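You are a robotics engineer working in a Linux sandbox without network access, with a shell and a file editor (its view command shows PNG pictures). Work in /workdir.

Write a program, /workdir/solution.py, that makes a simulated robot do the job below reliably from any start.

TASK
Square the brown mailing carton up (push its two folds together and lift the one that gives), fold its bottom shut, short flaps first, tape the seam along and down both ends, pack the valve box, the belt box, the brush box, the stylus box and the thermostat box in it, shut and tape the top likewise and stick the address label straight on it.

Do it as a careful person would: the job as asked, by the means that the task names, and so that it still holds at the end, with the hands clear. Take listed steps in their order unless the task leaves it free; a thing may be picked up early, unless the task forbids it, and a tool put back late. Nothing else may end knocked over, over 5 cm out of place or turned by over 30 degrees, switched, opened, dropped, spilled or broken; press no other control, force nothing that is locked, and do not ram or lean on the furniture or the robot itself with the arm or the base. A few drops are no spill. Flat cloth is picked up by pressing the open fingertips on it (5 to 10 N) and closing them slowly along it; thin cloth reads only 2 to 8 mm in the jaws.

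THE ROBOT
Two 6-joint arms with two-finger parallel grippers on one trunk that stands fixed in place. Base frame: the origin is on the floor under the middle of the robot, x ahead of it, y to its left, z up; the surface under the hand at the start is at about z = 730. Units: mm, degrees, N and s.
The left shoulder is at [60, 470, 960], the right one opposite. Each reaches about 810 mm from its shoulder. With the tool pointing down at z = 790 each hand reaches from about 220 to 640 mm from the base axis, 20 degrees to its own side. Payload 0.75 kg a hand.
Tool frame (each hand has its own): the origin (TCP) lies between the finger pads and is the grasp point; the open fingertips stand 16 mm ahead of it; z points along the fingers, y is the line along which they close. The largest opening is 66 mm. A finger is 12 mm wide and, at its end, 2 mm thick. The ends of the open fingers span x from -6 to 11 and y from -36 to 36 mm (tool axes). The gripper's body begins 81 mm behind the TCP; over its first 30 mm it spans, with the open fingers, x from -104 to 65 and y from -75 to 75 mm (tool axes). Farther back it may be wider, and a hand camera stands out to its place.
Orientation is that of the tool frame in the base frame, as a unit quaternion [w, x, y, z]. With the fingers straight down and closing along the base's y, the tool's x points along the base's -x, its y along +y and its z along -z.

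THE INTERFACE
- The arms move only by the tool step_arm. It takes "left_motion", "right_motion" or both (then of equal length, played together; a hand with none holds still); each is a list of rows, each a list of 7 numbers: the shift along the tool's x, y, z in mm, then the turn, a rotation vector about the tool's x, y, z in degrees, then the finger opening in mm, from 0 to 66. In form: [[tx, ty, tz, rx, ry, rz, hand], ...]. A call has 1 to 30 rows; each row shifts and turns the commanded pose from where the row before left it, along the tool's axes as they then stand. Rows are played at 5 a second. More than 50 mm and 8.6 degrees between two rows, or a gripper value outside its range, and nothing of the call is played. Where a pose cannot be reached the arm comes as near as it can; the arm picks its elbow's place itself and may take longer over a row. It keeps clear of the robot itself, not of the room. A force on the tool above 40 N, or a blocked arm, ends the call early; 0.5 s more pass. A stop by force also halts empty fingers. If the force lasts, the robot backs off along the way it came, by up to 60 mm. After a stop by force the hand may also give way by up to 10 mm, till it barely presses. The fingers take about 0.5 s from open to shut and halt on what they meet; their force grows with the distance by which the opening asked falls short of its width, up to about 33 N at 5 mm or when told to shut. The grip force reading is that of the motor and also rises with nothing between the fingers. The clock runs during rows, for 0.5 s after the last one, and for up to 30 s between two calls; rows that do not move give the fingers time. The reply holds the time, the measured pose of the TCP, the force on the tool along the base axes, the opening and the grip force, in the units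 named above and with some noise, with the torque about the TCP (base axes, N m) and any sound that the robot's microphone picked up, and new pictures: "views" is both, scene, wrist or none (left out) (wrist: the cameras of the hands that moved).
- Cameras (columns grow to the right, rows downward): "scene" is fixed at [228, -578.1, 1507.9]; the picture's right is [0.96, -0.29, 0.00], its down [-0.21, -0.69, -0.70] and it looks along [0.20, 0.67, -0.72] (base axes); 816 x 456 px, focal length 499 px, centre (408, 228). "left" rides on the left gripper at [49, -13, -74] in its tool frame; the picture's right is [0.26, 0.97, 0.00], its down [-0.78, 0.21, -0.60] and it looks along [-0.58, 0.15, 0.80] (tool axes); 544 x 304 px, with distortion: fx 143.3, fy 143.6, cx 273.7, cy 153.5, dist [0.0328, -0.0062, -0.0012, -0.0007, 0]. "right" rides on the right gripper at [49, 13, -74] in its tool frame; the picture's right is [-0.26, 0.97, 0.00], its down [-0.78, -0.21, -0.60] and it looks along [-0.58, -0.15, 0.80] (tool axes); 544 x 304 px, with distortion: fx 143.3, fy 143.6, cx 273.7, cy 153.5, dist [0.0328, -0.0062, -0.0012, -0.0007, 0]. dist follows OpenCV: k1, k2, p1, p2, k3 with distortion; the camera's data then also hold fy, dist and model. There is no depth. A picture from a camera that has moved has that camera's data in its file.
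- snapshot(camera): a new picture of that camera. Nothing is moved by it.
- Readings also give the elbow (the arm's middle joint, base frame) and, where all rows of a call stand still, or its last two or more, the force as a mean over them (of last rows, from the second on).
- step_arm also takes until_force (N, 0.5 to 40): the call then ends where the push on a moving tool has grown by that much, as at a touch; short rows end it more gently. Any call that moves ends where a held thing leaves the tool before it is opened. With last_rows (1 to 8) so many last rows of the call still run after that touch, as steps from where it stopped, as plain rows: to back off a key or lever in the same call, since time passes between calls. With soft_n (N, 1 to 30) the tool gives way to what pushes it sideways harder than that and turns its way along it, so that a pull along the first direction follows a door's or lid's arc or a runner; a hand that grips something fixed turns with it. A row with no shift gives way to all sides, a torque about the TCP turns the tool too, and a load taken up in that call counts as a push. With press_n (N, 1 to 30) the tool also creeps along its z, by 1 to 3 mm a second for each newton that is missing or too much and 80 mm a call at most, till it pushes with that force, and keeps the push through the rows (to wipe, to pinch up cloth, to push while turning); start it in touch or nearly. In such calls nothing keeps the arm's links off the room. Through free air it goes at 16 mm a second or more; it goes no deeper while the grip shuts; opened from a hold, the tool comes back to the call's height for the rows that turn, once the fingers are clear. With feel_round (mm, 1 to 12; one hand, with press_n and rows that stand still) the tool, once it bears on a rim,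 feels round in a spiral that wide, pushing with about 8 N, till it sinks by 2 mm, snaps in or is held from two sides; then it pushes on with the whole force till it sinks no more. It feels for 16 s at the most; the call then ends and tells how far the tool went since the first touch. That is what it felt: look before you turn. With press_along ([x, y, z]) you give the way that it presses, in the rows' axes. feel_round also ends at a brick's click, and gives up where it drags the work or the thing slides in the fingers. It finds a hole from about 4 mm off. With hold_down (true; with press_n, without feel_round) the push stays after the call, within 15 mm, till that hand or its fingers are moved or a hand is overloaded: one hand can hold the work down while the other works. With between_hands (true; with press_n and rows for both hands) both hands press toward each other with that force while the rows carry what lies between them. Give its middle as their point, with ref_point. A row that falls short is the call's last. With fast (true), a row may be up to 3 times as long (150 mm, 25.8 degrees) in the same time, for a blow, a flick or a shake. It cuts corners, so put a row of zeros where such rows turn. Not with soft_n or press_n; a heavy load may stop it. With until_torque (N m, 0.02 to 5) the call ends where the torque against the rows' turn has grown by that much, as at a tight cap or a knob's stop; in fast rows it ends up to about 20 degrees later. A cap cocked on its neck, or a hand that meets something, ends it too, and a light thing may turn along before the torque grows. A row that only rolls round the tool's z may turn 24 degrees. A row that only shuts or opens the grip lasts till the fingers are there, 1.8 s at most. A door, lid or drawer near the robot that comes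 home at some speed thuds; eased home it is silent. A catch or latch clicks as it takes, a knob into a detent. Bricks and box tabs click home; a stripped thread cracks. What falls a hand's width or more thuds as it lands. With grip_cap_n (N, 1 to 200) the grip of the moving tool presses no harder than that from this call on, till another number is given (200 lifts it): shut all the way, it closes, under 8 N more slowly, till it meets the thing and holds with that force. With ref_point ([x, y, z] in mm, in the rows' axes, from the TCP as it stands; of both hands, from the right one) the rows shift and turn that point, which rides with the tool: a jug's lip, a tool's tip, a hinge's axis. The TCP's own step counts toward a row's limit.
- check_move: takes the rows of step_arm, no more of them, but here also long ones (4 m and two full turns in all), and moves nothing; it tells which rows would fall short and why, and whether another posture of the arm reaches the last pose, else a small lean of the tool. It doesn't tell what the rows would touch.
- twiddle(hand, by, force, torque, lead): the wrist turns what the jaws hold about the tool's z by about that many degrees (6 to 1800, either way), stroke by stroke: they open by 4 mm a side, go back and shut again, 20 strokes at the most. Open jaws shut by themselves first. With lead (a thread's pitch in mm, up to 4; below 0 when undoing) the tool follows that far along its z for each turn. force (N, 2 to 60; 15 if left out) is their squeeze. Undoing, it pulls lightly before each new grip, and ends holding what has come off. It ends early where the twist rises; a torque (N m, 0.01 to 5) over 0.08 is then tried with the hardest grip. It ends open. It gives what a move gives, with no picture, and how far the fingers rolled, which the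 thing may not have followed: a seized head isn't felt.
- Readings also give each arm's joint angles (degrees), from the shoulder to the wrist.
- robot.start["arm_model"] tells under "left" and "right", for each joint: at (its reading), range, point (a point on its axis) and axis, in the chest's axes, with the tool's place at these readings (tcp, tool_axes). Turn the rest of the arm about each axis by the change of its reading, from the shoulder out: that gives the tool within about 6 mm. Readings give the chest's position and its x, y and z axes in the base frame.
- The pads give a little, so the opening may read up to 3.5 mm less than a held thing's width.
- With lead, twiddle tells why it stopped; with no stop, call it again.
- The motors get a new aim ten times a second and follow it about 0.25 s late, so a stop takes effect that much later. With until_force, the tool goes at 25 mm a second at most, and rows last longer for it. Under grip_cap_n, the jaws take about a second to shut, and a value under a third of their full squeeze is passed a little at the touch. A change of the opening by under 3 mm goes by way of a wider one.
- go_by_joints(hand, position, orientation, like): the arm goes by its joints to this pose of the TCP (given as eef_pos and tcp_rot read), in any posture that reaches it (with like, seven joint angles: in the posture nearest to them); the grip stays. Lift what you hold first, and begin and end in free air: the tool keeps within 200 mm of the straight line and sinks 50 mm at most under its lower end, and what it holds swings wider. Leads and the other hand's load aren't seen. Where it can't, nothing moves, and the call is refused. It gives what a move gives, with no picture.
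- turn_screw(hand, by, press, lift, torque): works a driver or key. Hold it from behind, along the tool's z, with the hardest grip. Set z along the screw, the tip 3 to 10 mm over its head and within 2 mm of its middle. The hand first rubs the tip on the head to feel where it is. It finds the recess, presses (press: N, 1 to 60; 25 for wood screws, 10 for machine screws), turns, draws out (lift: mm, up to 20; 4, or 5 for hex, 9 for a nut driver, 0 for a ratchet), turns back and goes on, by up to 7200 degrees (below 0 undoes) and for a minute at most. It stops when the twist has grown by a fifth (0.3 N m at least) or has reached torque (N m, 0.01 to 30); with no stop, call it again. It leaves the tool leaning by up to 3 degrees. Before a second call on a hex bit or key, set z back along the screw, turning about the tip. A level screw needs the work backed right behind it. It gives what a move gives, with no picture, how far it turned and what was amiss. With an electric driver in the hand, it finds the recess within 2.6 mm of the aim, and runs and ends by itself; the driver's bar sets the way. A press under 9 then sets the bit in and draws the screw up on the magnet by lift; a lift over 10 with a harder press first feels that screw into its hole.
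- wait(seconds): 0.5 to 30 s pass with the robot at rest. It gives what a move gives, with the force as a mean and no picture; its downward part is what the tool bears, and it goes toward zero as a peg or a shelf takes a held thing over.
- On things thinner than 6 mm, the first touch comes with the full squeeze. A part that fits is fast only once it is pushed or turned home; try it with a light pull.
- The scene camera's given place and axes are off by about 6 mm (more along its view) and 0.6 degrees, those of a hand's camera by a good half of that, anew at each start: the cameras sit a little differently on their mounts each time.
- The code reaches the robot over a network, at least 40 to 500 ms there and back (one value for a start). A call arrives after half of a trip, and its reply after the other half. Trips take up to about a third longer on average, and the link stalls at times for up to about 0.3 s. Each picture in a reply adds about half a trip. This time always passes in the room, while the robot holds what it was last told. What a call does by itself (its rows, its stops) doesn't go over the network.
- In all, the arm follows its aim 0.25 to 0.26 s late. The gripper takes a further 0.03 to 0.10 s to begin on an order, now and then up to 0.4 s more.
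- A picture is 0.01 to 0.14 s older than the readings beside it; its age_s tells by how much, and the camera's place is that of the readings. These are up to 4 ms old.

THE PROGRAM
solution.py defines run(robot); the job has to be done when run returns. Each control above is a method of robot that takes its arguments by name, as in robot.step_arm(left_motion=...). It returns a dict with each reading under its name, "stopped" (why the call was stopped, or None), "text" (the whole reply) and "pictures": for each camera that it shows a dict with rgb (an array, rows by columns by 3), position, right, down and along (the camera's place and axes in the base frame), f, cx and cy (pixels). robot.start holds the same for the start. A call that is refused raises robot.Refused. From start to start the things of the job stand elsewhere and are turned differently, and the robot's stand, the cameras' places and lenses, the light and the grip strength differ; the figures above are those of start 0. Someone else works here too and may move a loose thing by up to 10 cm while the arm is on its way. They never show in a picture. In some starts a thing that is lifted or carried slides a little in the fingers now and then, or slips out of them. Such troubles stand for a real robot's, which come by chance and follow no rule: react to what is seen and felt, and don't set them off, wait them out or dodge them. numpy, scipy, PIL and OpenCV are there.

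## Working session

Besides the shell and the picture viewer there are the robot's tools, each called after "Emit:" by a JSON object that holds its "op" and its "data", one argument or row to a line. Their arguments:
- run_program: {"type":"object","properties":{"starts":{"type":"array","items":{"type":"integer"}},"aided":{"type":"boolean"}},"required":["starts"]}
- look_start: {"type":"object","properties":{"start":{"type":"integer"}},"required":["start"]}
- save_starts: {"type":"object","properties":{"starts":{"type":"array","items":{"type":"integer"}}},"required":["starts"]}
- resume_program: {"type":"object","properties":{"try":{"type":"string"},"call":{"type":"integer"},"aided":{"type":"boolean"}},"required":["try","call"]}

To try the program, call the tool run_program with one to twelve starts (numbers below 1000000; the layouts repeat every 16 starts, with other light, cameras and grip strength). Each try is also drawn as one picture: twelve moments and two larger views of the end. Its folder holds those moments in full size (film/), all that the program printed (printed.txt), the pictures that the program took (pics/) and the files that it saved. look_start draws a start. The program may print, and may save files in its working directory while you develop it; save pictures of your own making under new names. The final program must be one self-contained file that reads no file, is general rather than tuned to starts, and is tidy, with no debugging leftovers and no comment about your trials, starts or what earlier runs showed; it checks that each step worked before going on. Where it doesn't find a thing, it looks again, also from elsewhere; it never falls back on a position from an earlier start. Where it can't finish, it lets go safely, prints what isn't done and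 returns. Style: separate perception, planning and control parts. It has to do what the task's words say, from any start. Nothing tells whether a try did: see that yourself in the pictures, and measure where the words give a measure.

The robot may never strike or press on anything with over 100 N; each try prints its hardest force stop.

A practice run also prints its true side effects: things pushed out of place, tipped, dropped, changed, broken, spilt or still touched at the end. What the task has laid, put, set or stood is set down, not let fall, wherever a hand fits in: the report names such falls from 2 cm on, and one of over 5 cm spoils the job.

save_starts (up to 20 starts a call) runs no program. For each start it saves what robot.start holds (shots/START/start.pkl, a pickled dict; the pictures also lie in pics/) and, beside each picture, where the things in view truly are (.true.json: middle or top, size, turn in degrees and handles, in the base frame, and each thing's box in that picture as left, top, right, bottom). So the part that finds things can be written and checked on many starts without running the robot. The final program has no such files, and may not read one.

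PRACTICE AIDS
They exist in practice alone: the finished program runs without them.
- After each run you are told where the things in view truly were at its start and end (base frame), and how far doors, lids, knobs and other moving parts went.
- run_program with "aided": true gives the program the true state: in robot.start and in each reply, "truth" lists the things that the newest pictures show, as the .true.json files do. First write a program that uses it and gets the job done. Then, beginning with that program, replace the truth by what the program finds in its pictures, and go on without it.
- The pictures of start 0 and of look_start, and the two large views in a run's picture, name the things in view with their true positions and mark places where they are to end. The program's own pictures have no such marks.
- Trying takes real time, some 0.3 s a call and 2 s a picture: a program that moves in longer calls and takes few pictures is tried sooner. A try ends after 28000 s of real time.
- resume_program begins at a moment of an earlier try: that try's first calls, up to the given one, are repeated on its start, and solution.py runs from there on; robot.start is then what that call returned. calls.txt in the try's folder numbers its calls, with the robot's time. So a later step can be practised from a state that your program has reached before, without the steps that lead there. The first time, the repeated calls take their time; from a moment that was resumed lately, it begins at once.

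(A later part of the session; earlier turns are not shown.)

```bash
cd /workdir; sed -n 1,330p src/d2_moves.py
```

```text
# ======================================================================================
# Planning, part 2: the steps of the job, as way points in the frames of the things
# ======================================================================================

HANDS = {'left': -1, 'right': 1}        # the end of the carton at which each hand works
PARK = {'left': vec(-20, -25, 95, 0, 80, 0), 'right': vec(-15, -25, 95, 0, 80, 0)}

# Where each box goes in the carton (u, v), how far along it the fingers hold it, and the pitch that fits the hand in.
SLOTS = {'valve': (-50, 36, 20, 96), 'belt': (54, 32, 18, 98), 'brush': (-60, -36, 16, 101),
         'stylus': (64, -36, 12, 105), 'thermostat': (5, -36, 0, 79)}

TIP_EDGE = vec(-6, 0, 16)
GUN_TO_TOOL = pointing(0, 90, 180)
GUN_GRIP, GUN_ROLLER, GUN_RIM, GUN_MASS = vec(-44, -17.5, 22), vec(141, -48, 29), vec(141, -48, 0), vec(25, 0, 29)
GUN_READY = vec(0, -15, 113, 0, -18, 0)
GUN_BULK = np.vstack([drum(38, 11, 52, (4, 54))[::3], block((-157, 153), (-60, -6), (4, 54))])


def on_gun(point):
    """A point of the held tape gun, in the tool's frame."""
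    return (point - GUN_GRIP) @ GUN_TO_TOOL


def pinch_height(size):
    return size[2] - min(size[2] - 9, 18)


def ease(hand, way):
    """How far, in degrees, the arm stays from its stops and from being straight at this way point."""
    return max((min(q[4], q[2] - 35, (JOINT_HIGH - q).min(), (q - JOINT_LOW).min()) for q in postures(hand, way.tcp, way.R)), default=-99)


class Moves:
    """The hands' motions for each step, given where the things are."""

    def __init__(self, body, room):
        self.body, self.room = body, room
        self.gun_path = None        # while the gun is held: the way by which it was lifted
        self.box_from = None        # while a box is held: the grasp in which it was found

    def travel(self, grip=None, **goals):
        for leg in self.room.route({hand: arm.q for hand, arm in self.body.arms.items()}, goals):
            self.body.swing(grip, **leg)

    def carrying(self, hand, mass=0.0, centre=np.zeros(3), points=np.zeros((0, 3))):
        self.body.arms[hand].load, self.room.carried[hand] = (mass, centre), points

    def approach(self, grip=None, wrist_up=(), **ways):
        """Swings to way points in free air; the hands named in `wrist_up` bend their wrists the other way."""
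        goals = {}
        for hand, way in ways.items():
            found = [q for q in postures(hand, way.tcp, way.R) if (q[4] < 0) == (hand in wrist_up)]
            if not found:
                raise Trouble(f'the {hand} hand cannot reach {way.p.round()}')
            goals[hand] = self.body.arms[hand].within_stops(found[0])
        self.travel(grip, **goals)

    def park(self, *hands):
        self.travel(**{hand: PARK[hand] for hand in hands or HANDS})

    def withdraw(self):
        """After a mishap: both hands go back along their fingers and up, and start afresh from there."""
        for hand in HANDS:
            for back, up in (12, 8), (0, 50), (0, 50), (0, 50), (0, 50), (0, 50):
                now = self.body.aim(hand)
                if (now.tcp + np.vstack([FINGERTIP, self.room.carried[hand]]) @ now.R.T)[:, 2].min() < TABLE_Z + 290:
                    try:
                        self.body.move(**{hand: now.moved(up * Z - back * now.R[:, 2])}, speed=20)
                    except Trouble:
                        continue
            self.body.anchor(hand)

    def let_go(self):
        """After a mishap: frees the hands, and puts back what they still hold."""
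        body = self.body
        self.withdraw()
        try:
            if self.gun_path and body.width('right') > 15:
                self.park('left')
                self.put_gun_back()
            if self.box_from and body.width('left') > 15:
                self.approach(left=self.box_from.moved(160 * Z))
                body.move(left=[self.box_from.moved(30 * Z), self.box_from, self.box_from.moved(grip=66)], speed=12, still=2)
                body.move(left=self.box_from.moved(160 * Z))
        except Trouble:
            self.withdraw()
        self.gun_path = self.box_from = None
        self.carrying('left')
        self.carrying('right')

    def both(self, make, *specs, hands=HANDS, **options):
        self.body.move(**{hand: [make(HANDS[hand], *spec) for spec in specs] for hand in hands}, **options)

    def enter(self, make, *spec, hands=HANDS, wrist_up=()):
        self.approach(make(1, *spec).grip, wrist_up, **{hand: make(HANDS[hand], *spec) for hand in hands})

    def gaze(self, aside=0, distance=260, pitch=58, **targets):
        """Points the hand cameras, fingers shut, at these points: from the shoulders' side, or from `aside` of it."""
        ways = {}
        for hand, target in targets.items():
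            yaw = bearing(target - shoulder(hand)) - SIDE[hand] * aside
            options = (Way(target - distance * R[:, 2], R) for R in (pointing(yaw, pitch + more) for more in (0, -10, 10, -20, 20, 30)))
            ways[hand] = max(options, key=lambda way: min(ease(hand, way), 12))
        self.approach(0, **ways)
        self.body.wait(0.5)

    # ---- the flat carton; its frame is in its middle and its folds lie 190 mm to either side ----

    def slide_flat(self, flat, goal, last_look):
        """Presses on the flat carton with both hands and draws it over the table."""
        def finger(end, place, z, push=0.0, drag=NO_FORCE):
            way = place.way((100 * end - 30, 0, z + rise[end]), pointing(90 + 90 * end, 66), 0)
            return way.moved(push=drag - push * Z)

        via, rise = self.room.detour(flat, goal), {-1: 0.0, 1: 0.0}
        self.enter(finger, flat, 150)
        self.both(finger, (flat, 35))
        self.body.settle('left', 'right', within=3)
        last_look()
        self.both(finger, (flat, 14), (flat, 11, 4.5), speed=8)
        self.mark('press')
        rise = {end: np.clip(self.body.lag(hand)[2], -4, 8) - 2 for hand, end in HANDS.items()}
        for start, end in (flat, via), (via, goal):
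            drag = 3.5 * (end.origin - start.origin) / max(start.gap(end), 15)
            self.both(finger, (start, 11, 4.5, drag), (end, 11, 4.5, drag), (end, 11, 4.5, drag), speed=10, turn=3)
        self.mark('slid')
        self.both(finger, (goal, 11, 4.5), (goal, 16), speed=10)
        self.both(finger, (goal, 150))

    def square_up(self, flat, opened, last_look):
        """The left hand backs the left fold, the right one pushes and lifts the right fold, from the angle to which it has `opened`.
        It takes it well past upright, since the creases spring back."""
        def backstop(u, z, pitch, push=NO_FORCE):
            return flat.way((u, 0, z), pointing(0, pitch), 60, push, TIP_EDGE)

        def pusher(u, z, pitch, push=NO_FORCE):
            return flat.way((u, 0, z + rise), pointing(180, pitch), 60, push, TIP_EDGE)

        def backing(angle, force):
            pitch = np.interp(angle, (25, 90), (75, 45))
            return backstop(-194, 12 * cos_sin(pitch)[0], pitch, vec(0.36 * force, 0, -5))

        def raising(angle, push=NO_FORCE):
            c, s = cos_sin(angle)
            return pusher(18 + 162 * c, 4 + 160 * s, np.interp(angle, (20, 70, 100, 140), (65, 55, 55, 68)), push)

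        body, rise = self.body, 0.0
        if opened:
            self.approach(60, left=backing(opened, 0).moved(190 * Z), right=raising(opened - 15).moved(110 * Z))
            body.move(left=backing(opened, 0), right=raising(opened - 15), speed=12)
        else:
            self.approach(60, left=backstop(-200, 170, 75), right=pusher(210, 170, 65))
            body.move(left=backstop(-200, 22, 75), right=pusher(210, 22, 65))
            body.settle('left', 'right')
            last_look()
            body.move(left=backstop(-193, 3, 75, -5 * Z), right=pusher(210, 7, 65, -4 * Z), speed=5)
            rise = np.clip(flat.local(body.where('right', TIP_EDGE).p)[2] - 6, -4, 7)      # the table's height, as felt
            self.mark(f'felt {rise:.1f}')
            body.move(right=[pusher(208, 6.5, 65, -1.5 * Z), pusher(180, 6.5, 65, -1.5 * Z)], speed=5)
            fold = np.clip(flat.local(body.where('right', TIP_EDGE).p)[0], 178, 194) - 2
            self.mark('touch')
            body.move(left=[backing(0, f) for f in (10, 16, 16, 20)], speed=4,
                      right=[pusher(fold, z, 65, vec(-f, 0, -down)) for z, f, down in ((6.5, 10, 2), (7, 16, 1), (16, 16, 0), (22, 20, 0))])
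            self.mark('lift')
            if body.lag('right') @ flat.R[:, 0] < -22:
                raise Trouble('the fingers have slipped off the fold')
        arc = [(angle, f) for angle, f in ((12, 20), (25, 14), (40, 8), (60, 4), (80, 2), (92, 2)) if angle > opened]
        body.move(left=[backing(*step) for step in arc], right=[raising(angle, -f * X) for angle, f in arc], speed=8, turn=4)
        body.move(right=raising(96, vec(-1, 0, -4.5)))
        self.mark('up')
        body.move(left=[backstop(-225, 40, 50), backstop(-290, 230, 50)])
        body.move(right=[raising(angle, -4 * Z) for angle in (110, 125, 140)], speed=8)
        body.wait(6)
        self.mark('bent')
        body.move(right=[raising(angle) for angle in (125, 105, 85, 65)], speed=10)
        body.move(right=pusher(160, 260, 58), speed=20)

    # ---- carrying the carton between both hands ----

    @staticmethod
    def clasp(spot, spins):
        """Way points of both hands' open fingertips on a spot of the end walls."""
        def make(end, centre, yaw, roll, tilts, gap, squeeze):
            G, R = rz(yaw) @ rx(roll), pointing(90 + 90 * end, 0, spins[end > 0]) @ ry(tilts[end > 0])
            return Way(centre + G @ (spot + end * (113.5 + gap) * X), G @ R, 60, squeeze * (0.06 * Z - end * G[:, 0]), FINGERTIP)
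        return make

    def stand_on_head(self, tube, goal):
        """Lifts the lying tube by its end walls and stands it on its top flaps."""
        hands = self.clasp(vec(0, -12, 10), (45, -45))
        start, end = tube.origin + 83.5 * Z, goal.origin + 131.5 * Z
        middle = vec(*(start + end)[:2] / 2, 905)
        tilts, squeeze = (25, 25), 8
        self.enter(hands, start + 130 * Z, tube.yaw, 0, tilts, 45, 0, wrist_up=HANDS)
        self.both(hands, (start, tube.yaw, 0, tilts, 25, 0))
        self.body.settle('left', 'right', within=3)
        self.both(hands, (start, tube.yaw, 0, tilts, 0, 0), (start, tube.yaw, 0, tilts, 0, squeeze), speed=6)
        self.mark('clasp')
        self.both(hands, (start + 50 * Z, tube.yaw, 0, tilts, 0, squeeze), (middle, (tube.yaw + goal.yaw) / 2, -45, tilts, 0, squeeze),
                  (end + 30 * Z, goal.yaw, -90, tilts, 0, squeeze), speed=15, turn=5)
        self.mark('rolled')
        self.both(hands, (end - 2 * Z, goal.yaw, -90, tilts, 0, squeeze), speed=5)
        self.both(hands, (end - 2 * Z, goal.yaw, -90, tilts, 0, 0), (end, goal.yaw, -90, tilts, 25, 0), speed=8)
        self.both(hands, (end + 130 * Z, goal.yaw, -90, tilts, 35, 0))

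    def turn_over(self, carton, goal):
        """Lifts the carton off its top flaps and sets it down on its taped bottom."""
        hands = self.clasp(vec(0, 0, -10), (0, 180))
        start, end = carton.origin + 131.5 * Z, goal.origin + 52.5 * Z
        middle = vec(*(start + end)[:2] / 2, 950)
        low, level, steep, squeeze = (15, -35), (0, 0), (-48, 42), 12
        self.enter(hands, start + 80 * Z, carton.yaw, 0, (5, -30), 30, 0, wrist_up=['left'])
        self.both(hands, (start, carton.yaw, 0, low, 22, 0))
        self.body.settle('left', 'right', within=3)
        self.both(hands, (start, carton.yaw, 0, low, 0, 0), (start, carton.yaw, 0, low, 0, squeeze), speed=6)
        self.both(hands, (start + 30 * Z, carton.yaw, 0, (10, -30), 0, squeeze),
                  *((middle, goal.yaw, roll, level, 0, squeeze) for roll in (0, 90, 180)),
                  (end + 25 * Z, goal.yaw, 180, steep, 0, squeeze), speed=15, turn=5)
        self.both(hands, (end - 2 * Z, goal.yaw, 180, steep, 0, squeeze), speed=5)
        self.both(hands, (end - 2 * Z, goal.yaw, 180, steep, 0, 0), (end, goal.yaw, 180, steep, 30, 0), speed=8)
        self.both(hands, (end + 150 * Z, goal.yaw, 180, steep, 45, 0))

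    def carry(self, carton, goal, loaded):
        """Moves the standing carton by its end walls: the empty one just clear of the table, the loaded one sliding."""
        hands = self.clasp(np.zeros(3), (0, 0))
        height, lift, pitches, squeeze = (66, 0, (32, 54), 10) if loaded else (140, 12, (22, 48), 11)
        start, end = carton.origin + height * Z, goal.origin + height * Z
        self.enter(hands, start + 110 * Z, carton.yaw, 0, (10, 45), 35, 0, wrist_up=['left'])
        self.both(hands, (start, carton.yaw, 0, pitches, 22, 0))
        self.body.settle('left', 'right', within=3)
        self.both(hands, (start, carton.yaw, 0, pitches, 0, 0), (start, carton.yaw, 0, pitches, 0, squeeze), speed=6)
        self.both(hands, (start + lift * Z, carton.yaw, 0, pitches, 0, squeeze), (end + lift * Z, goal.yaw, 0, pitches, 0, squeeze),
                  speed=10, turn=3)
        self.both(hands, (end - 2 * Z, goal.yaw, 0, pitches, 0, squeeze), (end - 2 * Z, goal.yaw, 0, pitches, 0, 0), speed=5)
        self.both(hands, (end, goal.yaw, 0, pitches, 15, 0), speed=8)
        self.both(hands, (end + 90 * Z, goal.yaw, 0, (10, 45), 25, 0))

    # ---- flaps; `rim` has its origin in the middle of the opening, level with the long flaps' hinges ----

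    def flare_long_flaps(self, rim, angle, folded):
        """Bends both long flaps outward, which makes room for the hands between them."""
        def finger(end, v, z, push=NO_FORCE):
            u = np.interp(v, (20, 55), (22 * end, -12 - 20 * end))
            return rim.way((u, -end * v, z), pointing(90 + 90 * end, 48, 90 + 90 * end), 0, push)

        def on_flap(end, angle, push):
            c, s = cos_sin(angle)
            return finger(end, 81.5 + 60 * s - 4 * c, 60 * c + 4 * s, push * vec(0, -end * c, -s))

        if folded:
            self.enter(finger, 0, 110)
            self.body.settle('left', 'right')
            self.both(finger, (0, 25), (25, 28), (55, 48), speed=8)
        else:
            self.enter(finger, 60, 105)
            self.both(finger, (60, 60), speed=20)
        self.both(on_flap, (0, 0), (25, 2), (50, 2.5), ((50 + angle) / 2, 2.7), (angle, 2.7), speed=10)
        self.body.wait(3)
        self.mark('flared')
        self.both(on_flap, (0.7 * angle, 0), (0.4 * angle, 0), speed=15)
        self.both(finger, (100, 110))

    def fold_short_flaps(self, rim, loaded):
        """Folds both short flaps far beyond level and holds them there, so that they spring back to about level.
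        In the loaded carton the tall boxes stop the left one early."""
        def finger(end, u, z, pitch, push=NO_FORCE):
            return rim.way((end * u, 0, z), rx(12 * (end > 0)) @ pointing(90 + 90 * end, pitch, 90 + 90 * end), 8, push)

        def on_flap(end, angle, push):
            angle = min(angle, {-1: 130 if loaded else 145, 1: 154 if loaded else 158}[end])
            c, s = cos_sin(angle)
            return finger(end, 111.5 - 50 * s + 5 * c, -3.5 + 50 * c + 5 * s, np.interp(angle, (0, 90, 150), (60, 68, 86 if end > 0 else 78)),
                          -push * vec(end * c, 0, s))

        self.enter(finger, 145, 110, 60)
        self.both(finger, (135, 50, 60), speed=20)
        self.body.settle('left', 'right', within=3)
        self.both(on_flap, (0, 0), (30, 2.5), (60, 4), (90, 4.5), (115, 5), (140, 6), (160, 6.5), speed=9)
        self.body.wait(9)
        self.mark('short')
        self.both(on_flap, (90, 0), (55, 0), speed=15)
        self.both(finger, (110, 115, 60))

    def fold_long_flaps(self, rim, loaded):
        """Lifts the flared long flaps and creases them shut; they spring about half way back.
        The hands take turns, and the one that waits holds the carton and the short flaps down."""
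        def finger(end, v, z, push=NO_FORCE):
            R = pointing(max(170, 95 - rim.yaw), 50, 180) if end > 0 else pointing(0, 50)
            return rim.way((-10 + 20 * loaded * (end > 0), -end * v, z), R, 0, push)

        def on_flap(end, angle, push):
            c, s = cos_sin(angle)
            v, z = (87 - 81 * s, 81 * c - 27) if angle < 0 else (81.5 - 52 * s + 5 * c, 52 * c + 5 * s)
            return finger(end, v, z, push * vec(0, end * c, -s))

        def across(z, push=0.0):
            return rim.way((-72, 28, z), pointing(0, 25), 0, -push * Z)

        def fold(hand):
            self.enter(finger, 175, 90, hands=[hand])
            self.both(finger, (175, 13), hands=[hand], speed=20)
            self.both(on_flap, (-65, 0), (-45, 0), (-20, 1.5), (0, 2.5), (30, 3), (60, 3.5), (90, 4), (97, 10), hands=[hand], speed=11)
            self.mark('long')
            if np.linalg.norm(self.body.lag(hand)) > 27:
                raise Trouble('a long flap does not go down')

        self.approach(0, left=across(115))
        self.body.move(left=[across(35), across(-6, 4), across(-8, 15)], speed=10)
        self.mark('across')
        fold('right')
        self.body.move(left=[across(30), across(115)])
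        fold('left')
        self.body.wait(8)
        self.both(on_flap, (70, 0), (30, 0), speed=15)
        self.both(finger, (90, 100))

    def hold_shut(self, rim):
        """The left hand presses both long flaps down, a finger on either side of the seam."""
        def astride(z, push=0.0):
            return rim.way((-50, 0, z), pointing(-15, 60), 66, -push * Z)

        self.approach(66, left=astride(100))
        self.body.settle('left')
        self.body.move(left=[astride(60), astride(8, 5), astride(6, 12)], speed=10)

    # ---- the boxes ----

    def check_grip(self, hand, width):
        if not -4.5 < self.body.width(hand) - width < 2.5:
            raise Trouble('it does not lie right in the fingers')
```

```bash
cd /workdir; sed -n 330,560p src/d2_moves.py
```

```text
            raise Trouble('it does not lie right in the fingers')

    def pick(self, name, box, size, last_look):
        """Takes a box across its width. `size` is the box's as it lies."""
        body, (along, pitch) = self.body, SLOTS[name][2:]

        def grasp(place, height=None):
            return place.way((along, 0, height or pinch_height(size)), pointing(0, pitch))

        box = max((box.shifted(0, 0, 0, turn=turn) for turn in range(0, 360, 90 if size[0] == size[1] else 180)),
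                  key=lambda place: min(ease('left', grasp(place)), ease('left', grasp(place, 180))))
        self.approach(min(size[1] + 24, 66), left=grasp(box, 180))
        body.move(left=grasp(box, 62))
        body.settle('left')
        box = last_look(box)
        body.move(left=[grasp(box, size[2] + 8), grasp(box)], speed=12)
        body.move(left=grasp(box).moved(grip=0), still=2)
        self.box_from = grasp(box)
        self.carrying('left', 0.1, points=block((-75, 75), (-30, 30), [45]))
        self.check_grip('left', size[1])
        body.move(left=grasp(box, 180))

    def stow(self, name, size, carton):
        """Sets the held box down in its slot."""
        body, (u, v, along, pitch) = self.body, SLOTS[name]
        slot, turn = carton.shifted(u, v, 11), rx(8 * np.sign(v)) @ rz(180 * (u > 20))

        def over(height):
            return slot.way(turn @ vec(along, 0, pinch_height(size)) + height * Z, turn @ pointing(0, pitch))

        self.approach(left=over(195))
        body.move(left=over(150))
        body.settle('left')
        body.move(left=over(30), speed=20)
        self.mark(name)
        self.check_grip('left', size[1])
        body.move(left=over(0), speed=8)
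        self.box_from = None
        self.carrying('left')
        body.move(left=over(0).moved(grip=min(size[1] + 10, 66)), still=2)
        body.move(left=over(190), speed=25)

    # ---- the tape gun ----

    @staticmethod
    def tipping(gun, q):
        """Steps that raise the gun's handle while its roller rests on the table, which spares the grip its weight,
        and steps that then lift the gun."""
        steps, start = [], q
        for share, lift in [(k / 18, 0) for k in range(1, 19)] + [(1, z) for z in (4, 9, 16, 25, 45, 70, 100, 135)]:
            q = vec(*q[:3], start[3] + (84 - start[3]) * share, start[4] + (88 - start[4]) * share, start[5])
            for _ in range(8):
                points, axes, tcp, R = chain('right', q)
                rim = tcp + R @ on_gun(GUN_RIM)
                miss = gun.point(*GUN_RIM) - 25 * share * X + (lift + 12 * np.hypot(*R[2, :2])) * Z - rim
                q[:3] += np.degrees(np.linalg.solve(np.cross(axes[:3], rim - points[:3]).T, miss))
            steps.append((q, Way(*forward('right', q))))
        return steps[:18], steps[17:]

    @staticmethod
    def gun_swing(aloft):
        """The postures by way of which the lifted gun goes to work. They keep the hand level, so the gun does not pivot in the jaws."""
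        return [aloft, vec(aloft[0], -15, 108, 90, 70, aloft[5]), vec(0, -15, 108, 90, -18, aloft[5]), GUN_READY]

    def gun_grasp(self, gun):
        """The grasp on the handle, and the gun's place once held: turned a little where the wrist's roll would run out."""
        for twist in sorted(range(-12, 13), key=abs):
            held = gun.shifted(*GUN_GRIP, turn=twist).shifted(*-GUN_GRIP)
            grasp = held.way(GUN_GRIP, GUN_TO_TOOL, at=np.zeros(3))
            q = inverse('right', grasp.tcp, grasp.R)
            if q is not None and q[4] > 0 and abs(q[5] - self.body.arms['right'].offset[5]) < 172:
                return grasp, held
        raise Trouble('the tape gun is out of reach')

    def take_gun(self, gun, last_look):
        body, arm = self.body, self.body.arms['right']
        grasp, _ = self.gun_grasp(gun)
        self.approach(45, right=grasp.moved(130 * Z))
        body.move(right=grasp.moved(60 * Z))
        body.settle('right')
        grasp, held = self.gun_grasp(last_look())
        body.move(right=[grasp.moved(38 * Z), grasp], speed=12)
        body.move(right=grasp.moved(grip=0), still=2)
        if not 19 < body.width('right') < 24:
            body.move(right=grasp.moved(grip=45), still=2)
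            raise Trouble('the handle does not lie right in the fingers')
        tip, lift = self.tipping(held, arm.q)
        self.gun_path = tip, lift = [(arm.q, grasp)] + tip, lift
        self.carrying('right', 0.3)
        body.play({'right': tip[1:]})
        self.carrying('right', 0.45, on_gun(GUN_MASS), on_gun(GUN_BULK))
        body.play({'right': lift})
        for q in self.gun_swing(arm.q)[1:]:
            body.swing(right=q)
            self.mark('gun')

    def put_gun_back(self):
        body, (tip, lift) = self.body, self.gun_path
        for q in self.gun_swing(lift[-1][0])[::-1]:
            body.swing(right=q)
            self.mark('gun')
        body.play({'right': lift[::-1]})
        self.carrying('right', 0.3)
        body.play({'right': tip[::-1]})
        self.gun_path = None
        self.carrying('right')
        body.move(right=body.aim('right').moved(grip=45), still=2)
        body.move(right=body.aim('right').moved(110 * Z), speed=20)

    def tape(self, rim):
        """One strip up the right wall, along the seam and down the left wall, while the left hand holds the carton."""
        body, trim, nose = self.body, np.zeros(3), on_gun(GUN_ROLLER)

        def roller(u, z, lean, along=0.0, down=0.0):
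            c, s = cos_sin(lean)
            R = np.array([[s, c, 0], [0, 0, -1], [-c, s, 0]])
            return rim.way(trim + (u, 0, z + 1.5), R @ GUN_TO_TOOL, push=vec(along, 0, -down), at=nose)

        def roll(*specs, speed=5, until=lambda u, z: True, nudge=(0, 0), tries=6):
            for _ in range(tries):
                body.move(right=[roller(*spec) for spec in specs], speed=speed, turn=4)
                u, v, z = rim.local(body.where('right', nose).p)
                self.mark(f'{specs[-1]} {u:.0f} {v:.0f} {z - 1.5:.0f} {trim} {body.width("right")} {body.reply.get("heard")} {body.force("right")}')
                trim[1] = np.clip(trim[1] - 0.6 * v, -25, 25)
                if body.width('right') > 26:
                    raise Trouble('the tape gun is caught')
                if until(u, z - 1.5):
                    return z - 1.5
                trim[[0, 2]] += nudge
                specs = specs[-1:]
            raise Trouble('the tape gun does not get round the corner')

        def unloaded():
            """A load on the roller twists the handle, which shows in the jaws' opening."""
            return body.width('right') < free + 0.7

        def aside(z, push=0.0):
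            return rim.way((-35, 58, z), pointing(-45, 45), 0, -push * Z)

        ready = roller(180, 50, -8)
        body.swing(right=inverse('right', ready.tcp, ready.R, body.arms['right'].q))
        body.move(right=roller(152, -20, -8))
        body.move(right=roller(148, -50, -8), speed=10)
        body.settle('right', within=3)
        free = body.width('right')
        roll((126, -51, -8, -8))
        roll((126, -26, -8, -8), speed=6)
        roll((126, -7, -8, -8), until=lambda u, z: z > -14, nudge=(0, 6))
        roll((126, -2, -8, -1.5), (126, 22, -8, -1.5), until=lambda u, z: z > 14, nudge=(0, 6), speed=7)
        roll((100, 20, -8, -1.5), until=lambda u, z: u < 104 and unloaded(), nudge=(-5, 3))
        trim[[0, 2]] = 0
        roll((94, 12, -8, -1.5, 10), (56, 12, -6, -1.5, 10), speed=7, until=lambda u, z: z > 0, tries=1)
        roll((15, 12, -5, -1.5, 10), speed=8)
        body.move(left=[body.aim('left').moved(25 * Z), aside(30)], speed=15)
        body.move(left=aside(2, 14), speed=8)
        roll((-35, 12, 0, -1, 10), speed=8)
        height = roll((-64, 12, 14, 0, 10), speed=6)
        nose = on_gun(GUN_ROLLER + np.clip(height - 16, -8, 10) * X)      # how far the gun stands out of the hand, as felt
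        roll((-94, 12, 35, 0, 8), speed=6)
        roll((-110, 12, 44, 0, 5), (-124, 5, 51, 0, 3), (-129, -10, 53, 0, 3), speed=4,
             until=lambda u, z: u < -118 and z < 0 and unloaded(), nudge=(-8, -2))
        trim[0] = 0
        roll((-128, -14, 53, 8, 4), speed=4)
        roll((-129, -34, 53, 8.5, 5), speed=6)
        roll((-129, -53, 53, 8.5, 5), speed=6, until=lambda u, z: z < -42, nudge=(0, -7))
        trim[:] = 0
        body.move(right=roller(-127, -56, 32, 6.4, 4.8), speed=3, turn=4)
        body.move(right=[roller(-150, -52, 25), roller(-160, 30, 20), roller(-100, 70, 0)], speed=15)
        body.move(left=[aside(30), aside(110)])

    # ---- the label ----

    def take_label(self, label, last_look):
        """Pinches the end that overhangs the feeder and peels the label off. Its first axis points away from that end."""
        def tab(x, z, grip=None):
            return label.way((x - 57, 0, z), pointing(0, 20, 90), grip)

        self.approach(30, right=tab(-30, 90))
        self.body.move(right=tab(-15, 2), speed=20)
        self.body.settle('right')
        last_look()
        self.body.move(right=[tab(14, 2), tab(14, 2, 0)], speed=8, still=2)
        self.body.move(right=[tab(19, 25), tab(29, 55)], speed=4)
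        self.body.move(right=tab(20, 130), speed=12)
        self.carrying('right', points=block((-40, 40), (-100, 100), (20, 110)))

    def lay_label(self, spot, last_look):
        """Lands the label's free end and rolls it down, so that its middle comes to `spot`."""
        body = self.body

        def pinch(u, z, grip=None):
            return spot.way((u, 0, z), pointing(180, 28, 90), grip)

        def finger(z, push=0.0):
            return spot.way((-20, 0, z), pointing(0, 50), 0, -push * Z)

        self.approach(right=pinch(19, 130))
        spot = last_look()
        body.move(right=pinch(19, 78), speed=12)
        body.settle('right')
        self.mark('a')
        body.move(right=pinch(19, 60), speed=3)
        self.mark('b')
        body.move(right=[pinch(-57 + np.sqrt(98 ** 2 - z ** 2), z) for z in (50, 40, 30, 20, 10, 6)], speed=4)
        self.mark('c')
        self.approach(0, left=finger(60))
        body.move(left=[finger(15), finger(4, 8)], speed=8)
        self.mark('d')
        body.move(right=[pinch(41, 7, 6), pinch(41, 7, 6)], still=2)
        body.move(right=[pinch(72, 10), pinch(95, 40)], speed=4)
        self.carrying('right')
        self.mark('e')
        body.move(left=finger(50), right=pinch(110, 80))

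    def rub_label(self, label):
        """Both hands stroke the label from its middle outward, lane by lane; their pulls on the carton cancel."""
        def finger(end, u, v, z, push=0.0):
            return label.way((end * u, v, z), pointing(90 + 90 * end, 47), 0, -push * Z)

        self.enter(finger, 60, 0, 70)
        self.both(finger, (26, 0, 20))
        self.body.settle('left', 'right')
        for v in 0, -26, 26:
            self.both(finger, (26, v, 12), (26, v, 2, 5.5), (50, v, 2, 5.5), (50, v, 12), speed=8)
        self.both(finger, (70, 0, 80))

    def mark(self, name):
        pass

    def begin(self, at, name):
        pass
```

```bash
cd /workdir; cat src/e_job.py src/d1_layout.py
```

```text
# ======================================================================================
# The job: each step looks, acts and checks; one that fails is begun again from a new look
# ======================================================================================

# Joint angles (left, right) from which the hand cameras see the whole table, spread so that they show the joints' offsets.
SURVEY = [((-9, 11, 129, 89, -40, -38), (53, -3, 123, 52, 31, 21)), ((-7, 15, 105, -28, 72, -33), (61, 16, 99, -17, 64, -82)),
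          ((-69, 8, 108, 20, 47, -105), (40, 38, 59, 9, 109, 12)), ((-65, 2, 128, 62, 40, 90), (45, -1, 111, -11, 95, 73)),
          ((-58, 18, 99, 16, 106, 66), (19, 2, 135, -84, -27, 46)), ((-40, 29, 77, -17, 68, 136), (3, 12, 107, 20, 68, 58)),
          ((-25, 0, 100, 0, 80, 0), (5, 0, 100, 0, 80, 0))]
VIEWPOINTS = [(0, 320, 57), (20, 280, 68), (-15, 360, 50)]      # aside, distance, pitch
END_ON = [(35, 270, 45), (25, 300, 52), (40, 240, 45)]
RAISED = dict(left=0, right=0, near=0, far=0)


class Undone(Trouble):
    """The work of an earlier step has to be done again."""

    def __init__(self, why, step):
        super().__init__(why)
        self.step = step


class Job:
    def __init__(self, robot):
        self.body = Body(robot)
        self.eyes = Eyes(self.body)
        self.room = Room({})
        self.moves = Moves(self.body, self.room)
        self.carton, self.form, self.views = None, {}, []
        self.doubts = []        # the places and forms that the carton may have, if a move on it has not been checked
        self.packed = set()
        self.failures = 0       # of the step in hand

    # ---- looking ----

    def survey(self):
        body, views = self.body, []
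        for hand in SIDE:
            body.anchor(hand)
        for shift in np.zeros(6), vec(6, -6, 0, 0, 8, 15):
            for left, right in SURVEY:
                body.swing(0, left=left + shift, right=right + shift)
                body.wait(0.5)
                views += self.eyes.shoot('left', 'right')
            body.swing(**PARK)
            views += self.eyes.shoot('scene')
            things = self.eyes.calibrate(views)
            if things:
                break
        else:
            raise Trouble('not all things of the job are to be seen')
        for hand in SIDE:
            body.arms[hand].offset = self.eyes.rigs[hand][:6].copy()
            body.anchor(hand)
        self.room.things, self.doubts = things, [(things[FLAT], {})]

    def expect(self, place, form):
        self.carton, self.form = place, form
        shape = carton_shape(form)
        self.room.carton = (place, shape.low, shape.high)

    def intend(self, place=None, **angles):
        """Notes where the next move is to take the carton, and which of its angles it is to change."""
        self.doubts = [(place or self.carton, {**self.form, **angles})] + [(self.carton, self.form)] * (place is not None)

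    def see_carton(self, good=lambda form: True, viewpoints=VIEWPOINTS, hands=tuple(HANDS)):
        """Finds the carton, from ever new viewpoints till it is seen to be `good`, and tells whether it is."""
        options, found = self.doubts or [(self.carton, self.form)], False
        self.expect(*options[0])
        for k, viewpoint in enumerate(viewpoints):
            height = self.room.carton[2][2]
            self.moves.gaze(*viewpoint, **{hand: self.carton.point(60 * HANDS[hand], 0, 0.6 * height) for hand in hands})
            self.views = self.eyes.shoot(*hands)
            seen = self.eyes.likeliest(self.views, options, 60 + 50 * k, 20 + 12 * k)
            if seen:
                (place, angles), form = seen
                self.expect(place, {**form, 'skew': angles['skew']} if angles.get('skew', 90) < 70 else {})
                self.doubts, found = [], True
                if good(angles):
                    return True
        if not found:
            raise Trouble('the carton is not to be seen as it should be')
        return False

    def see(self, hand, shape, reach=120, turn=45):
        """Finds a thing anew with one hand's camera."""
        guess = self.room.things[shape]
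        for viewpoint in VIEWPOINTS:
            self.moves.gaze(*viewpoint, **{hand: guess.origin})
            place = self.eyes.find(self.eyes.shoot(hand), shape, guess, reach, turn)
            if place:
                self.room.things[shape] = place
                return place
        raise Trouble('it is not to be seen')

    def last_look(self, shape, place, *cameras):
        """Just before a first touch: the thing's place as seen from close by, if it still is about where it was."""
        seen = self.eyes.confirm(self.eyes.shoot(*cameras), shape, place)
        if seen is None:
            raise Trouble('it has been moved')
        return seen

    @property
    def rim(self):
        return self.carton.shifted(0, 0, self.form['rim'])

    @property
    def upright(self):
        return self.form.get('rim') == FOOT_RIM

    # ---- the steps ----

    def clear_flat(self):
        """Draws the flat carton to where both hands have room at its folds."""
        spot = self.room.choose(SQUARING)
        for slack in 11, 11, 14, 18:
            if self.room.shortfall(SQUARING, self.carton, spot) < slack:
                return
            self.intend(spot)
            self.moves.slide_flat(self.carton, spot, lambda: self.last_look(FLAT, self.carton, *HANDS))
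            self.see_carton()
        raise Trouble('the flat carton does not come to a free place')

    def square(self):
        if not self.form:
            self.clear_flat()
        skew = self.form.get('skew', 90)
        if skew > 12:
            flat = self.carton.shifted(78 - 80 * cos_sin(skew)[1], 0, 0) if self.form else self.carton
            self.intend(flat.shifted(-110, 0, 0), skew=0)
            self.doubts.append((flat.shifted(-50, 0, 0), dict(skew=40)))
            self.moves.square_up(flat, 90 - skew, lambda: self.last_look(FLAT, flat, *HANDS))
            if not self.see_carton(lambda form: form.get('skew', 90) <= 12):
                raise Trouble('the carton has not stayed square')

    def stand(self):
        if 'rim' not in self.form:
            if self.form.get('skew', 90) > 15:
                raise Undone('the carton has fallen flat', self.square)
            goal = self.room.choose(PACKING)
            self.intend(goal, rim=HEAD_RIM, skew=0, **RAISED)
            self.moves.stand_on_head(self.carton, goal)
            if not self.see_carton(lambda form: 'rim' in form):
                raise Trouble('the carton does not stand')

    def bring(self, station):
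        """Moves the standing carton to where the next work can be done. A tube with no flap folded is limp and is spared that."""
        goal, limp = self.room.choose(station), not self.upright and self.form['left'] == 0
        for slack in 10, 15, 25:
            if self.room.shortfall(station, self.carton, goal) < slack + 15 * limp:
                return
            self.intend(goal, skew=0)
            self.moves.carry(self.carton, goal, self.upright)
            self.see_carton()
        raise Trouble('the carton does not come to its place')

    def flare(self):
        self.bring(PACKING)
        folded = self.form['near'] > 0
        angle = 95 if self.upright or folded else 62
        self.intend(near=-0.55 * angle, far=-0.55 * angle)
        self.moves.flare_long_flaps(self.rim, angle, folded)
        if not self.see_carton(lambda form: max(form['near'], form['far']) < 0):
            raise Trouble('a flap has not stayed open')

    def fold_short(self):
        self.bring(PACKING)
        self.intend(left=90, right=90)
        self.moves.fold_short_flaps(self.rim, self.upright)
        self.see_carton()

    def fold_long(self):
        self.bring(PACKING)
        self.intend(near=51, far=51)
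        try:
            self.moves.fold_long_flaps(self.rim, self.upright)
        except Trouble as trouble:
            raise Undone(trouble, self.flare if self.failures % 2 else self.fold_long)
        self.see_carton()

    def tape(self):
        self.bring(TAPING)
        self.intend()
        self.moves.hold_shut(self.rim)
        self.moves.mark('held')
        self.check_shut()
        gun = self.see('right', GUN)
        self.moves.take_gun(gun, lambda: self.last_look(GUN, gun, 'right'))
        self.moves.tape(self.rim)
        self.moves.park('left')
        self.moves.put_gun_back()
        self.intend(near=90, far=90)
        if not self.see_carton(lambda form: self.eyes.taped(self.views, self.rim) > 0.7, END_ON):
            self.form.update(near=51, far=51)
            raise Trouble('the tape does not cover the seam and its ends')

    def check_shut(self):
        """With the left hand on the long flaps: both have to lie flat. One that stands up has shoved the carton aside."""
        for viewpoint in VIEWPOINTS:
            self.moves.gaze(*viewpoint, right=self.rim.point(60, 0, -40))
            seen = self.eyes.carton(self.eyes.shoot('right'), {**self.form, 'near': 90, 'far': 90}, self.carton, 20, 10)
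            if seen and min(seen[1]['near'], seen[1]['far']) > 45 and seen[0].gap(self.carton) < 18:
                return self.expect(self.carton.toward(seen[0], 0.7), self.form)
        raise Undone('a long flap does not lie flat', self.fold_long)

    def turn_over(self):
        if not self.upright:
            goal = self.room.choose(PACKING)
            self.intend(goal, rim=FOOT_RIM, skew=0, **RAISED)
            self.moves.turn_over(self.carton, goal)
            if not self.see_carton(lambda form: form['rim'] == FOOT_RIM):
                raise Trouble('the carton is still upside down')

    def pack(self, name):
        if name in self.packed:
            return
        shape, size = BOX_SHAPES[name], BOXES[name]
        self.bring(PACKING)
        box = self.see('left', shape)
        self.moves.pick(name, box, size, lambda place: self.last_look(shape, place, 'left'))
        self.moves.stow(name, size, self.carton)
        del self.room.things[shape]
        self.packed.add(name)

    def label(self):
        def spot():
            self.see_carton(hands=['left'])
            return self.rim.shifted(0, -41, 1.5)

        self.bring(PACKING)
        label = self.see('right', LABEL)
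        self.moves.take_label(label, lambda: self.eyes.confirm(self.eyes.shoot('right'), LABEL, label))
        self.moves.lay_label(self.rim.shifted(0, -41, 1.5), spot)
        self.see_carton()
        self.moves.rub_label(self.rim.shifted(0, -41, 1.5))
        self.see_carton()
        self.eyes.find(self.views, LABEL, self.rim.shifted(0, -41, 2), 50, 40)

    def steps(self):
        def shutting(side):
            return [(f'fold the short {side} flaps', self.fold_short), (f'fold the long {side} flaps', self.fold_long),
                    (f'tape the {side}', self.tape)]

        return [('find the things', self.survey), ('square the carton up', self.square), ('stand it on its top flaps', self.stand),
                ('spread the long bottom flaps', self.flare), *shutting('bottom'),
                ('turn the carton over', self.turn_over), ('spread the long top flaps', self.flare),
                *((f'pack the {name} box', partial(self.pack, name)) for name in BOXES),
                ('see the packed carton', self.see_carton), *shutting('top'), ('stick the label on', self.label),
                ('clear the hands', self.moves.park)]

    # ---- running the steps ----

    def run(self, at=0):
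        """Goes through the steps, and gives the names of those that are left undone."""
        steps = self.steps()
        tries = [0] * len(steps)
        while at < len(steps):
            (name, step), self.failures = steps[at], tries[at]
            self.moves.begin(at, name)
            try:
                if self.doubts:
                    self.see_carton()
                step()
                at += 1
            except (Trouble, self.body.robot.Refused) as trouble:
                print(f'Trouble with "{name}": {trouble}')
                self.moves.let_go()
                tries[at] += 1
                if tries[at] == 4:
                    break
                if isinstance(trouble, Undone):
                    at = max(k for k in range(at + 1) if steps[k][1] == trouble.step)
        return [name for name, _ in steps[at:]]


def run(robot):
    undone = Job(robot).run()
    print('Not done: ' + ', '.join(undone) if undone else 'The carton is packed, taped and labelled.')
# ======================================================================================
# Planning, part 1: where on the table the carton is worked on
# ======================================================================================

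def ring(us, vs, z):
    """Points about 25 mm apart round a level rectangle."""
    along, across = (np.linspace(*ends, 2 + int(ends[1] - ends[0]) // 25) for ends in (us, vs))
    return np.vstack([block(along, vs, [z]), block(us, across, [z])])


class Station:
    """What a part of the job asks of the carton's place, in the carton's frame: the points that carton and hands
    sweep, those that need the table under them, and the places that the wrists must reach."""

    def __init__(self, x, y, yaw, swept, resting, wrists):
        self.wish, self.swept, self.resting, self.wrists = Place((x, y, TABLE_Z), yaw), np.vstack(swept), resting, wrists


SQUARING = Station(380, -80, -90,
                   [ring((-215, 190), (-131, 131), 0), ring((-302, -190), (-31, 31), 18), ring((-345, -190), (-75, 75), 55),
                    ring((190, 225), (-31, 31), 5), ring((190, 309), (-50, 50), 58), ring((190, 327), (-75, 75), 90)],
                   block((-190, 190), (-85, 85), [0]), [('right', (-30, 0, 310))])
PACKING = Station(360, 55, -76,
                  [ring((-150, 140), (-90, 90), 0), ring((-200, 113), (-90, 90), 30), ring((113, 285), (-109, -43), 40),
                   ring((113, 333), (-112, 57), 65), ring((-293, 250), (-50, 50), 72), ring((-113, 113), (-152, 152), 95)],
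                  block((-60, 60), (-70, 70), [0]), [('right', (99, -58, 440)), ('left', (6, 0, 400)), ('left', (-149, 175, 400))])
TAPING = Station(385, -30, -57,
                 [ring((-125, 125), (-90, 90), 0), ring((-165, 165), (-40, 40), 65), ring((-240, 230), (-50, 50), 92)],
                 np.vstack([block((-113, 113), [0], [0]), block((-60, 60), (-80, 80), [0])]),
                 [('right', (-257, -193, 309)), ('left', (-143, 166, 410)), ('right', (262, 0, 320))])


def distance(points, place, low, high):
    """How far points lie outside a block; negative inside it."""
    beyond = np.maximum(low - place.local(points), place.local(points) - high)
    return np.linalg.norm(np.maximum(beyond, 0), axis=-1) + np.minimum(beyond.max(-1), 0)


GRIPPER = np.vstack([block((-6, 11), (-35, 0, 35), [16]), block((-15, 15), (-75, 0, 75), (-111, -81)),
                     block((-104, -60), (-21, 21), (-128, -92)), block([65], (-25, 25), (-111, -66)),
                     block((-28, 28), (-28, 28), (-140, -190, -235))])


class Room:
    """The table and what stands on it: `things` maps shapes to places, `carton` is the block that the carton fills."""

    def __init__(self, things):
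        self.things, self.carton = things, None
        self.carried = {hand: np.zeros((0, 3)) for hand in SIDE}

    def blocks(self):
        things = self.things
        return [(Place(TABLE_Z * Z, 0), (-400, -700, -100), (175, 700, 103)),       # the robot's stand
                (things[TABLE], (415, -820, -50), (700, -200, 60)),                 # the cluttered back of the table
                (things[TABLE], (490, -820, -50), (700, -390, 290)),
                (things[LABEL], (-36, -60, -120), (86, 60, 3)), (things[LABEL], (-57, -38, -20), (0, 38, 3)),
                (things[GUN], (-14, -62, -50), (153, 63, 56)), (things[GUN], (-157, -29, -50), (0, -6, 44)),
                (things[BOARD], (-100, -150, -50), (100, 150, 9)),
                *((things[shape], vec(*BOXES[name]) * (-0.5, -0.5, -1), vec(*BOXES[name]) * (0.5, 0.5, 1))
                  for name, shape in BOX_SHAPES.items() if shape in things)]

    def strain(self, station, origins, yaw):
        """For an array of origins: by how much the station lacks room, table and reach there."""
        def spread(points):
            return origins[:, None] + np.asarray(points, float) @ rz(yaw).T

        swept = spread(station.swept)
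        lacks = [20 - distance(swept, *solid).min(1) for solid in self.blocks()]
        lacks.append(-self.things[TABLE].local(spread(station.resting))[..., 0].min(1))
        lacks += [0.6 * (np.linalg.norm(spread([wrist])[:, 0] - shoulder(hand), axis=1) - 545) for hand, wrist in station.wrists]
        return np.linalg.norm(np.maximum(lacks, 0), axis=0)

    def choose(self, station):
        """The place near the wished one that suits the station best."""
        wish = best = station.wish
        for step in (24, 8, 3):
            span = np.arange(-3, 4) * step
            origins, options = best.origin + block(span, span, [0]), []
            for turned in best.yaw + span / 6:
                cost = (self.strain(station, origins, turned) ** 2 + (np.linalg.norm(origins - wish.origin, axis=1) / 10) ** 2
                        + ((turned - wish.yaw) / 1.5) ** 2)
                options.append((cost.min(), Place(origins[cost.argmin()], turned)))
            best = min(options, key=lambda option: option[0])[1]
        return best

    def shortfall(self, station, place, best):
        """By how much the place is worse than the best one."""
        here, there = (self.strain(station, p.origin[None], p.yaw)[0] for p in (place, best))
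        return here - there

    def detour(self, flat, goal):
        """The place by way of which the flat carton slides to the goal with the least rubbing on other things."""
        def cost(via):
            path = [a.toward(b, share) for a, b in ((flat, via), (via, goal)) for share in np.linspace(0.1, 1, 8)]
            points = np.array([place.origin + ring((-190, 190), (-131, 131), 4) @ place.R.T for place in path])
            rubbing = sum((np.maximum(10 - distance(points, *solid).min(1), 0) ** 2).sum() for solid in self.blocks())
            return rubbing + flat.gap(via) + via.gap(goal)

        middle = flat.toward(goal, 0.5)
        return min((Place(middle.origin + shift, flat.toward(goal, share).yaw)
                    for shift in block((0, -25, -50, 20), (0, 25, 50, 80, -25), [0]) for share in (0.5, 0.1, 1)), key=cost)

    def leeway(self, moving, **joints):
        """How near the moving arms come to anything, the other arm included, in this posture."""
        clouds = {}
        for hand, q in joints.items():
            points, _, tcp, R = chain(hand, q)
            forearm = np.linspace(points[2], points[3], 5) - 30 * Z
            clouds[hand] = np.vstack([tcp + np.vstack([GRIPPER, self.carried[hand]]) @ R.T, forearm])
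        points = np.vstack([clouds[hand] for hand in moving])
        return min(points[:, 2].min() - TABLE_Z, np.linalg.norm(clouds['left'][:, None] - clouds['right'], axis=2).min() - 15,
                   *(distance(points, *solid).min() for solid in self.blocks() + [self.carton] if solid))

    def route(self, starts, goals):
        """The legs of a swing that keeps clear: straight if that will do, else with the arms raised on the way."""
        def posture(a, b, share):
            return {**starts, **{hand: between(a[hand], b[hand], share) for hand in goals}}

        def raised(joints, by):
            return {hand: np.maximum(joints[hand] - vec(0, by, 0, 0, 0, 0), JOINT_LOW + 20 * vec(0, 1, 0, 0, 0, 0)) for hand in goals}

        def spare(joints):
            """The leeway beyond what is asked, which grows with the distance from the swing's ends."""
            asked = (leeway + 0.25 * min(np.linalg.norm(forward(hand, joints[hand])[0] - forward(hand, end[hand])[0]) for hand in goals)
                     for end, leeway in ends)
            return self.leeway(goals, **joints) - min(42, *asked)

        ends, options = [(end, self.leeway(goals, **end)) for end in (starts, {**starts, **goals})], []
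        for first, last in (0, 0), (12, 0), (0, 12), (15, 15), (30, 10), (10, 30), (30, 30), (45, 45):
            legs = [raised(starts, first)] * (first > 0) + [raised(goals, last)] * (last > 0) + [goals]
            options.append((min(spare(posture(a, b, share)) for a, b in zip([starts] + legs, legs)
                                for share in np.linspace(0, 1, 3 + int(max(np.abs(b[h] - a[h]).max() for h in goals) / 8))), legs))
            if options[-1][0] >= -5:
                break
        return max(options, key=lambda option: option[0])[1]
```

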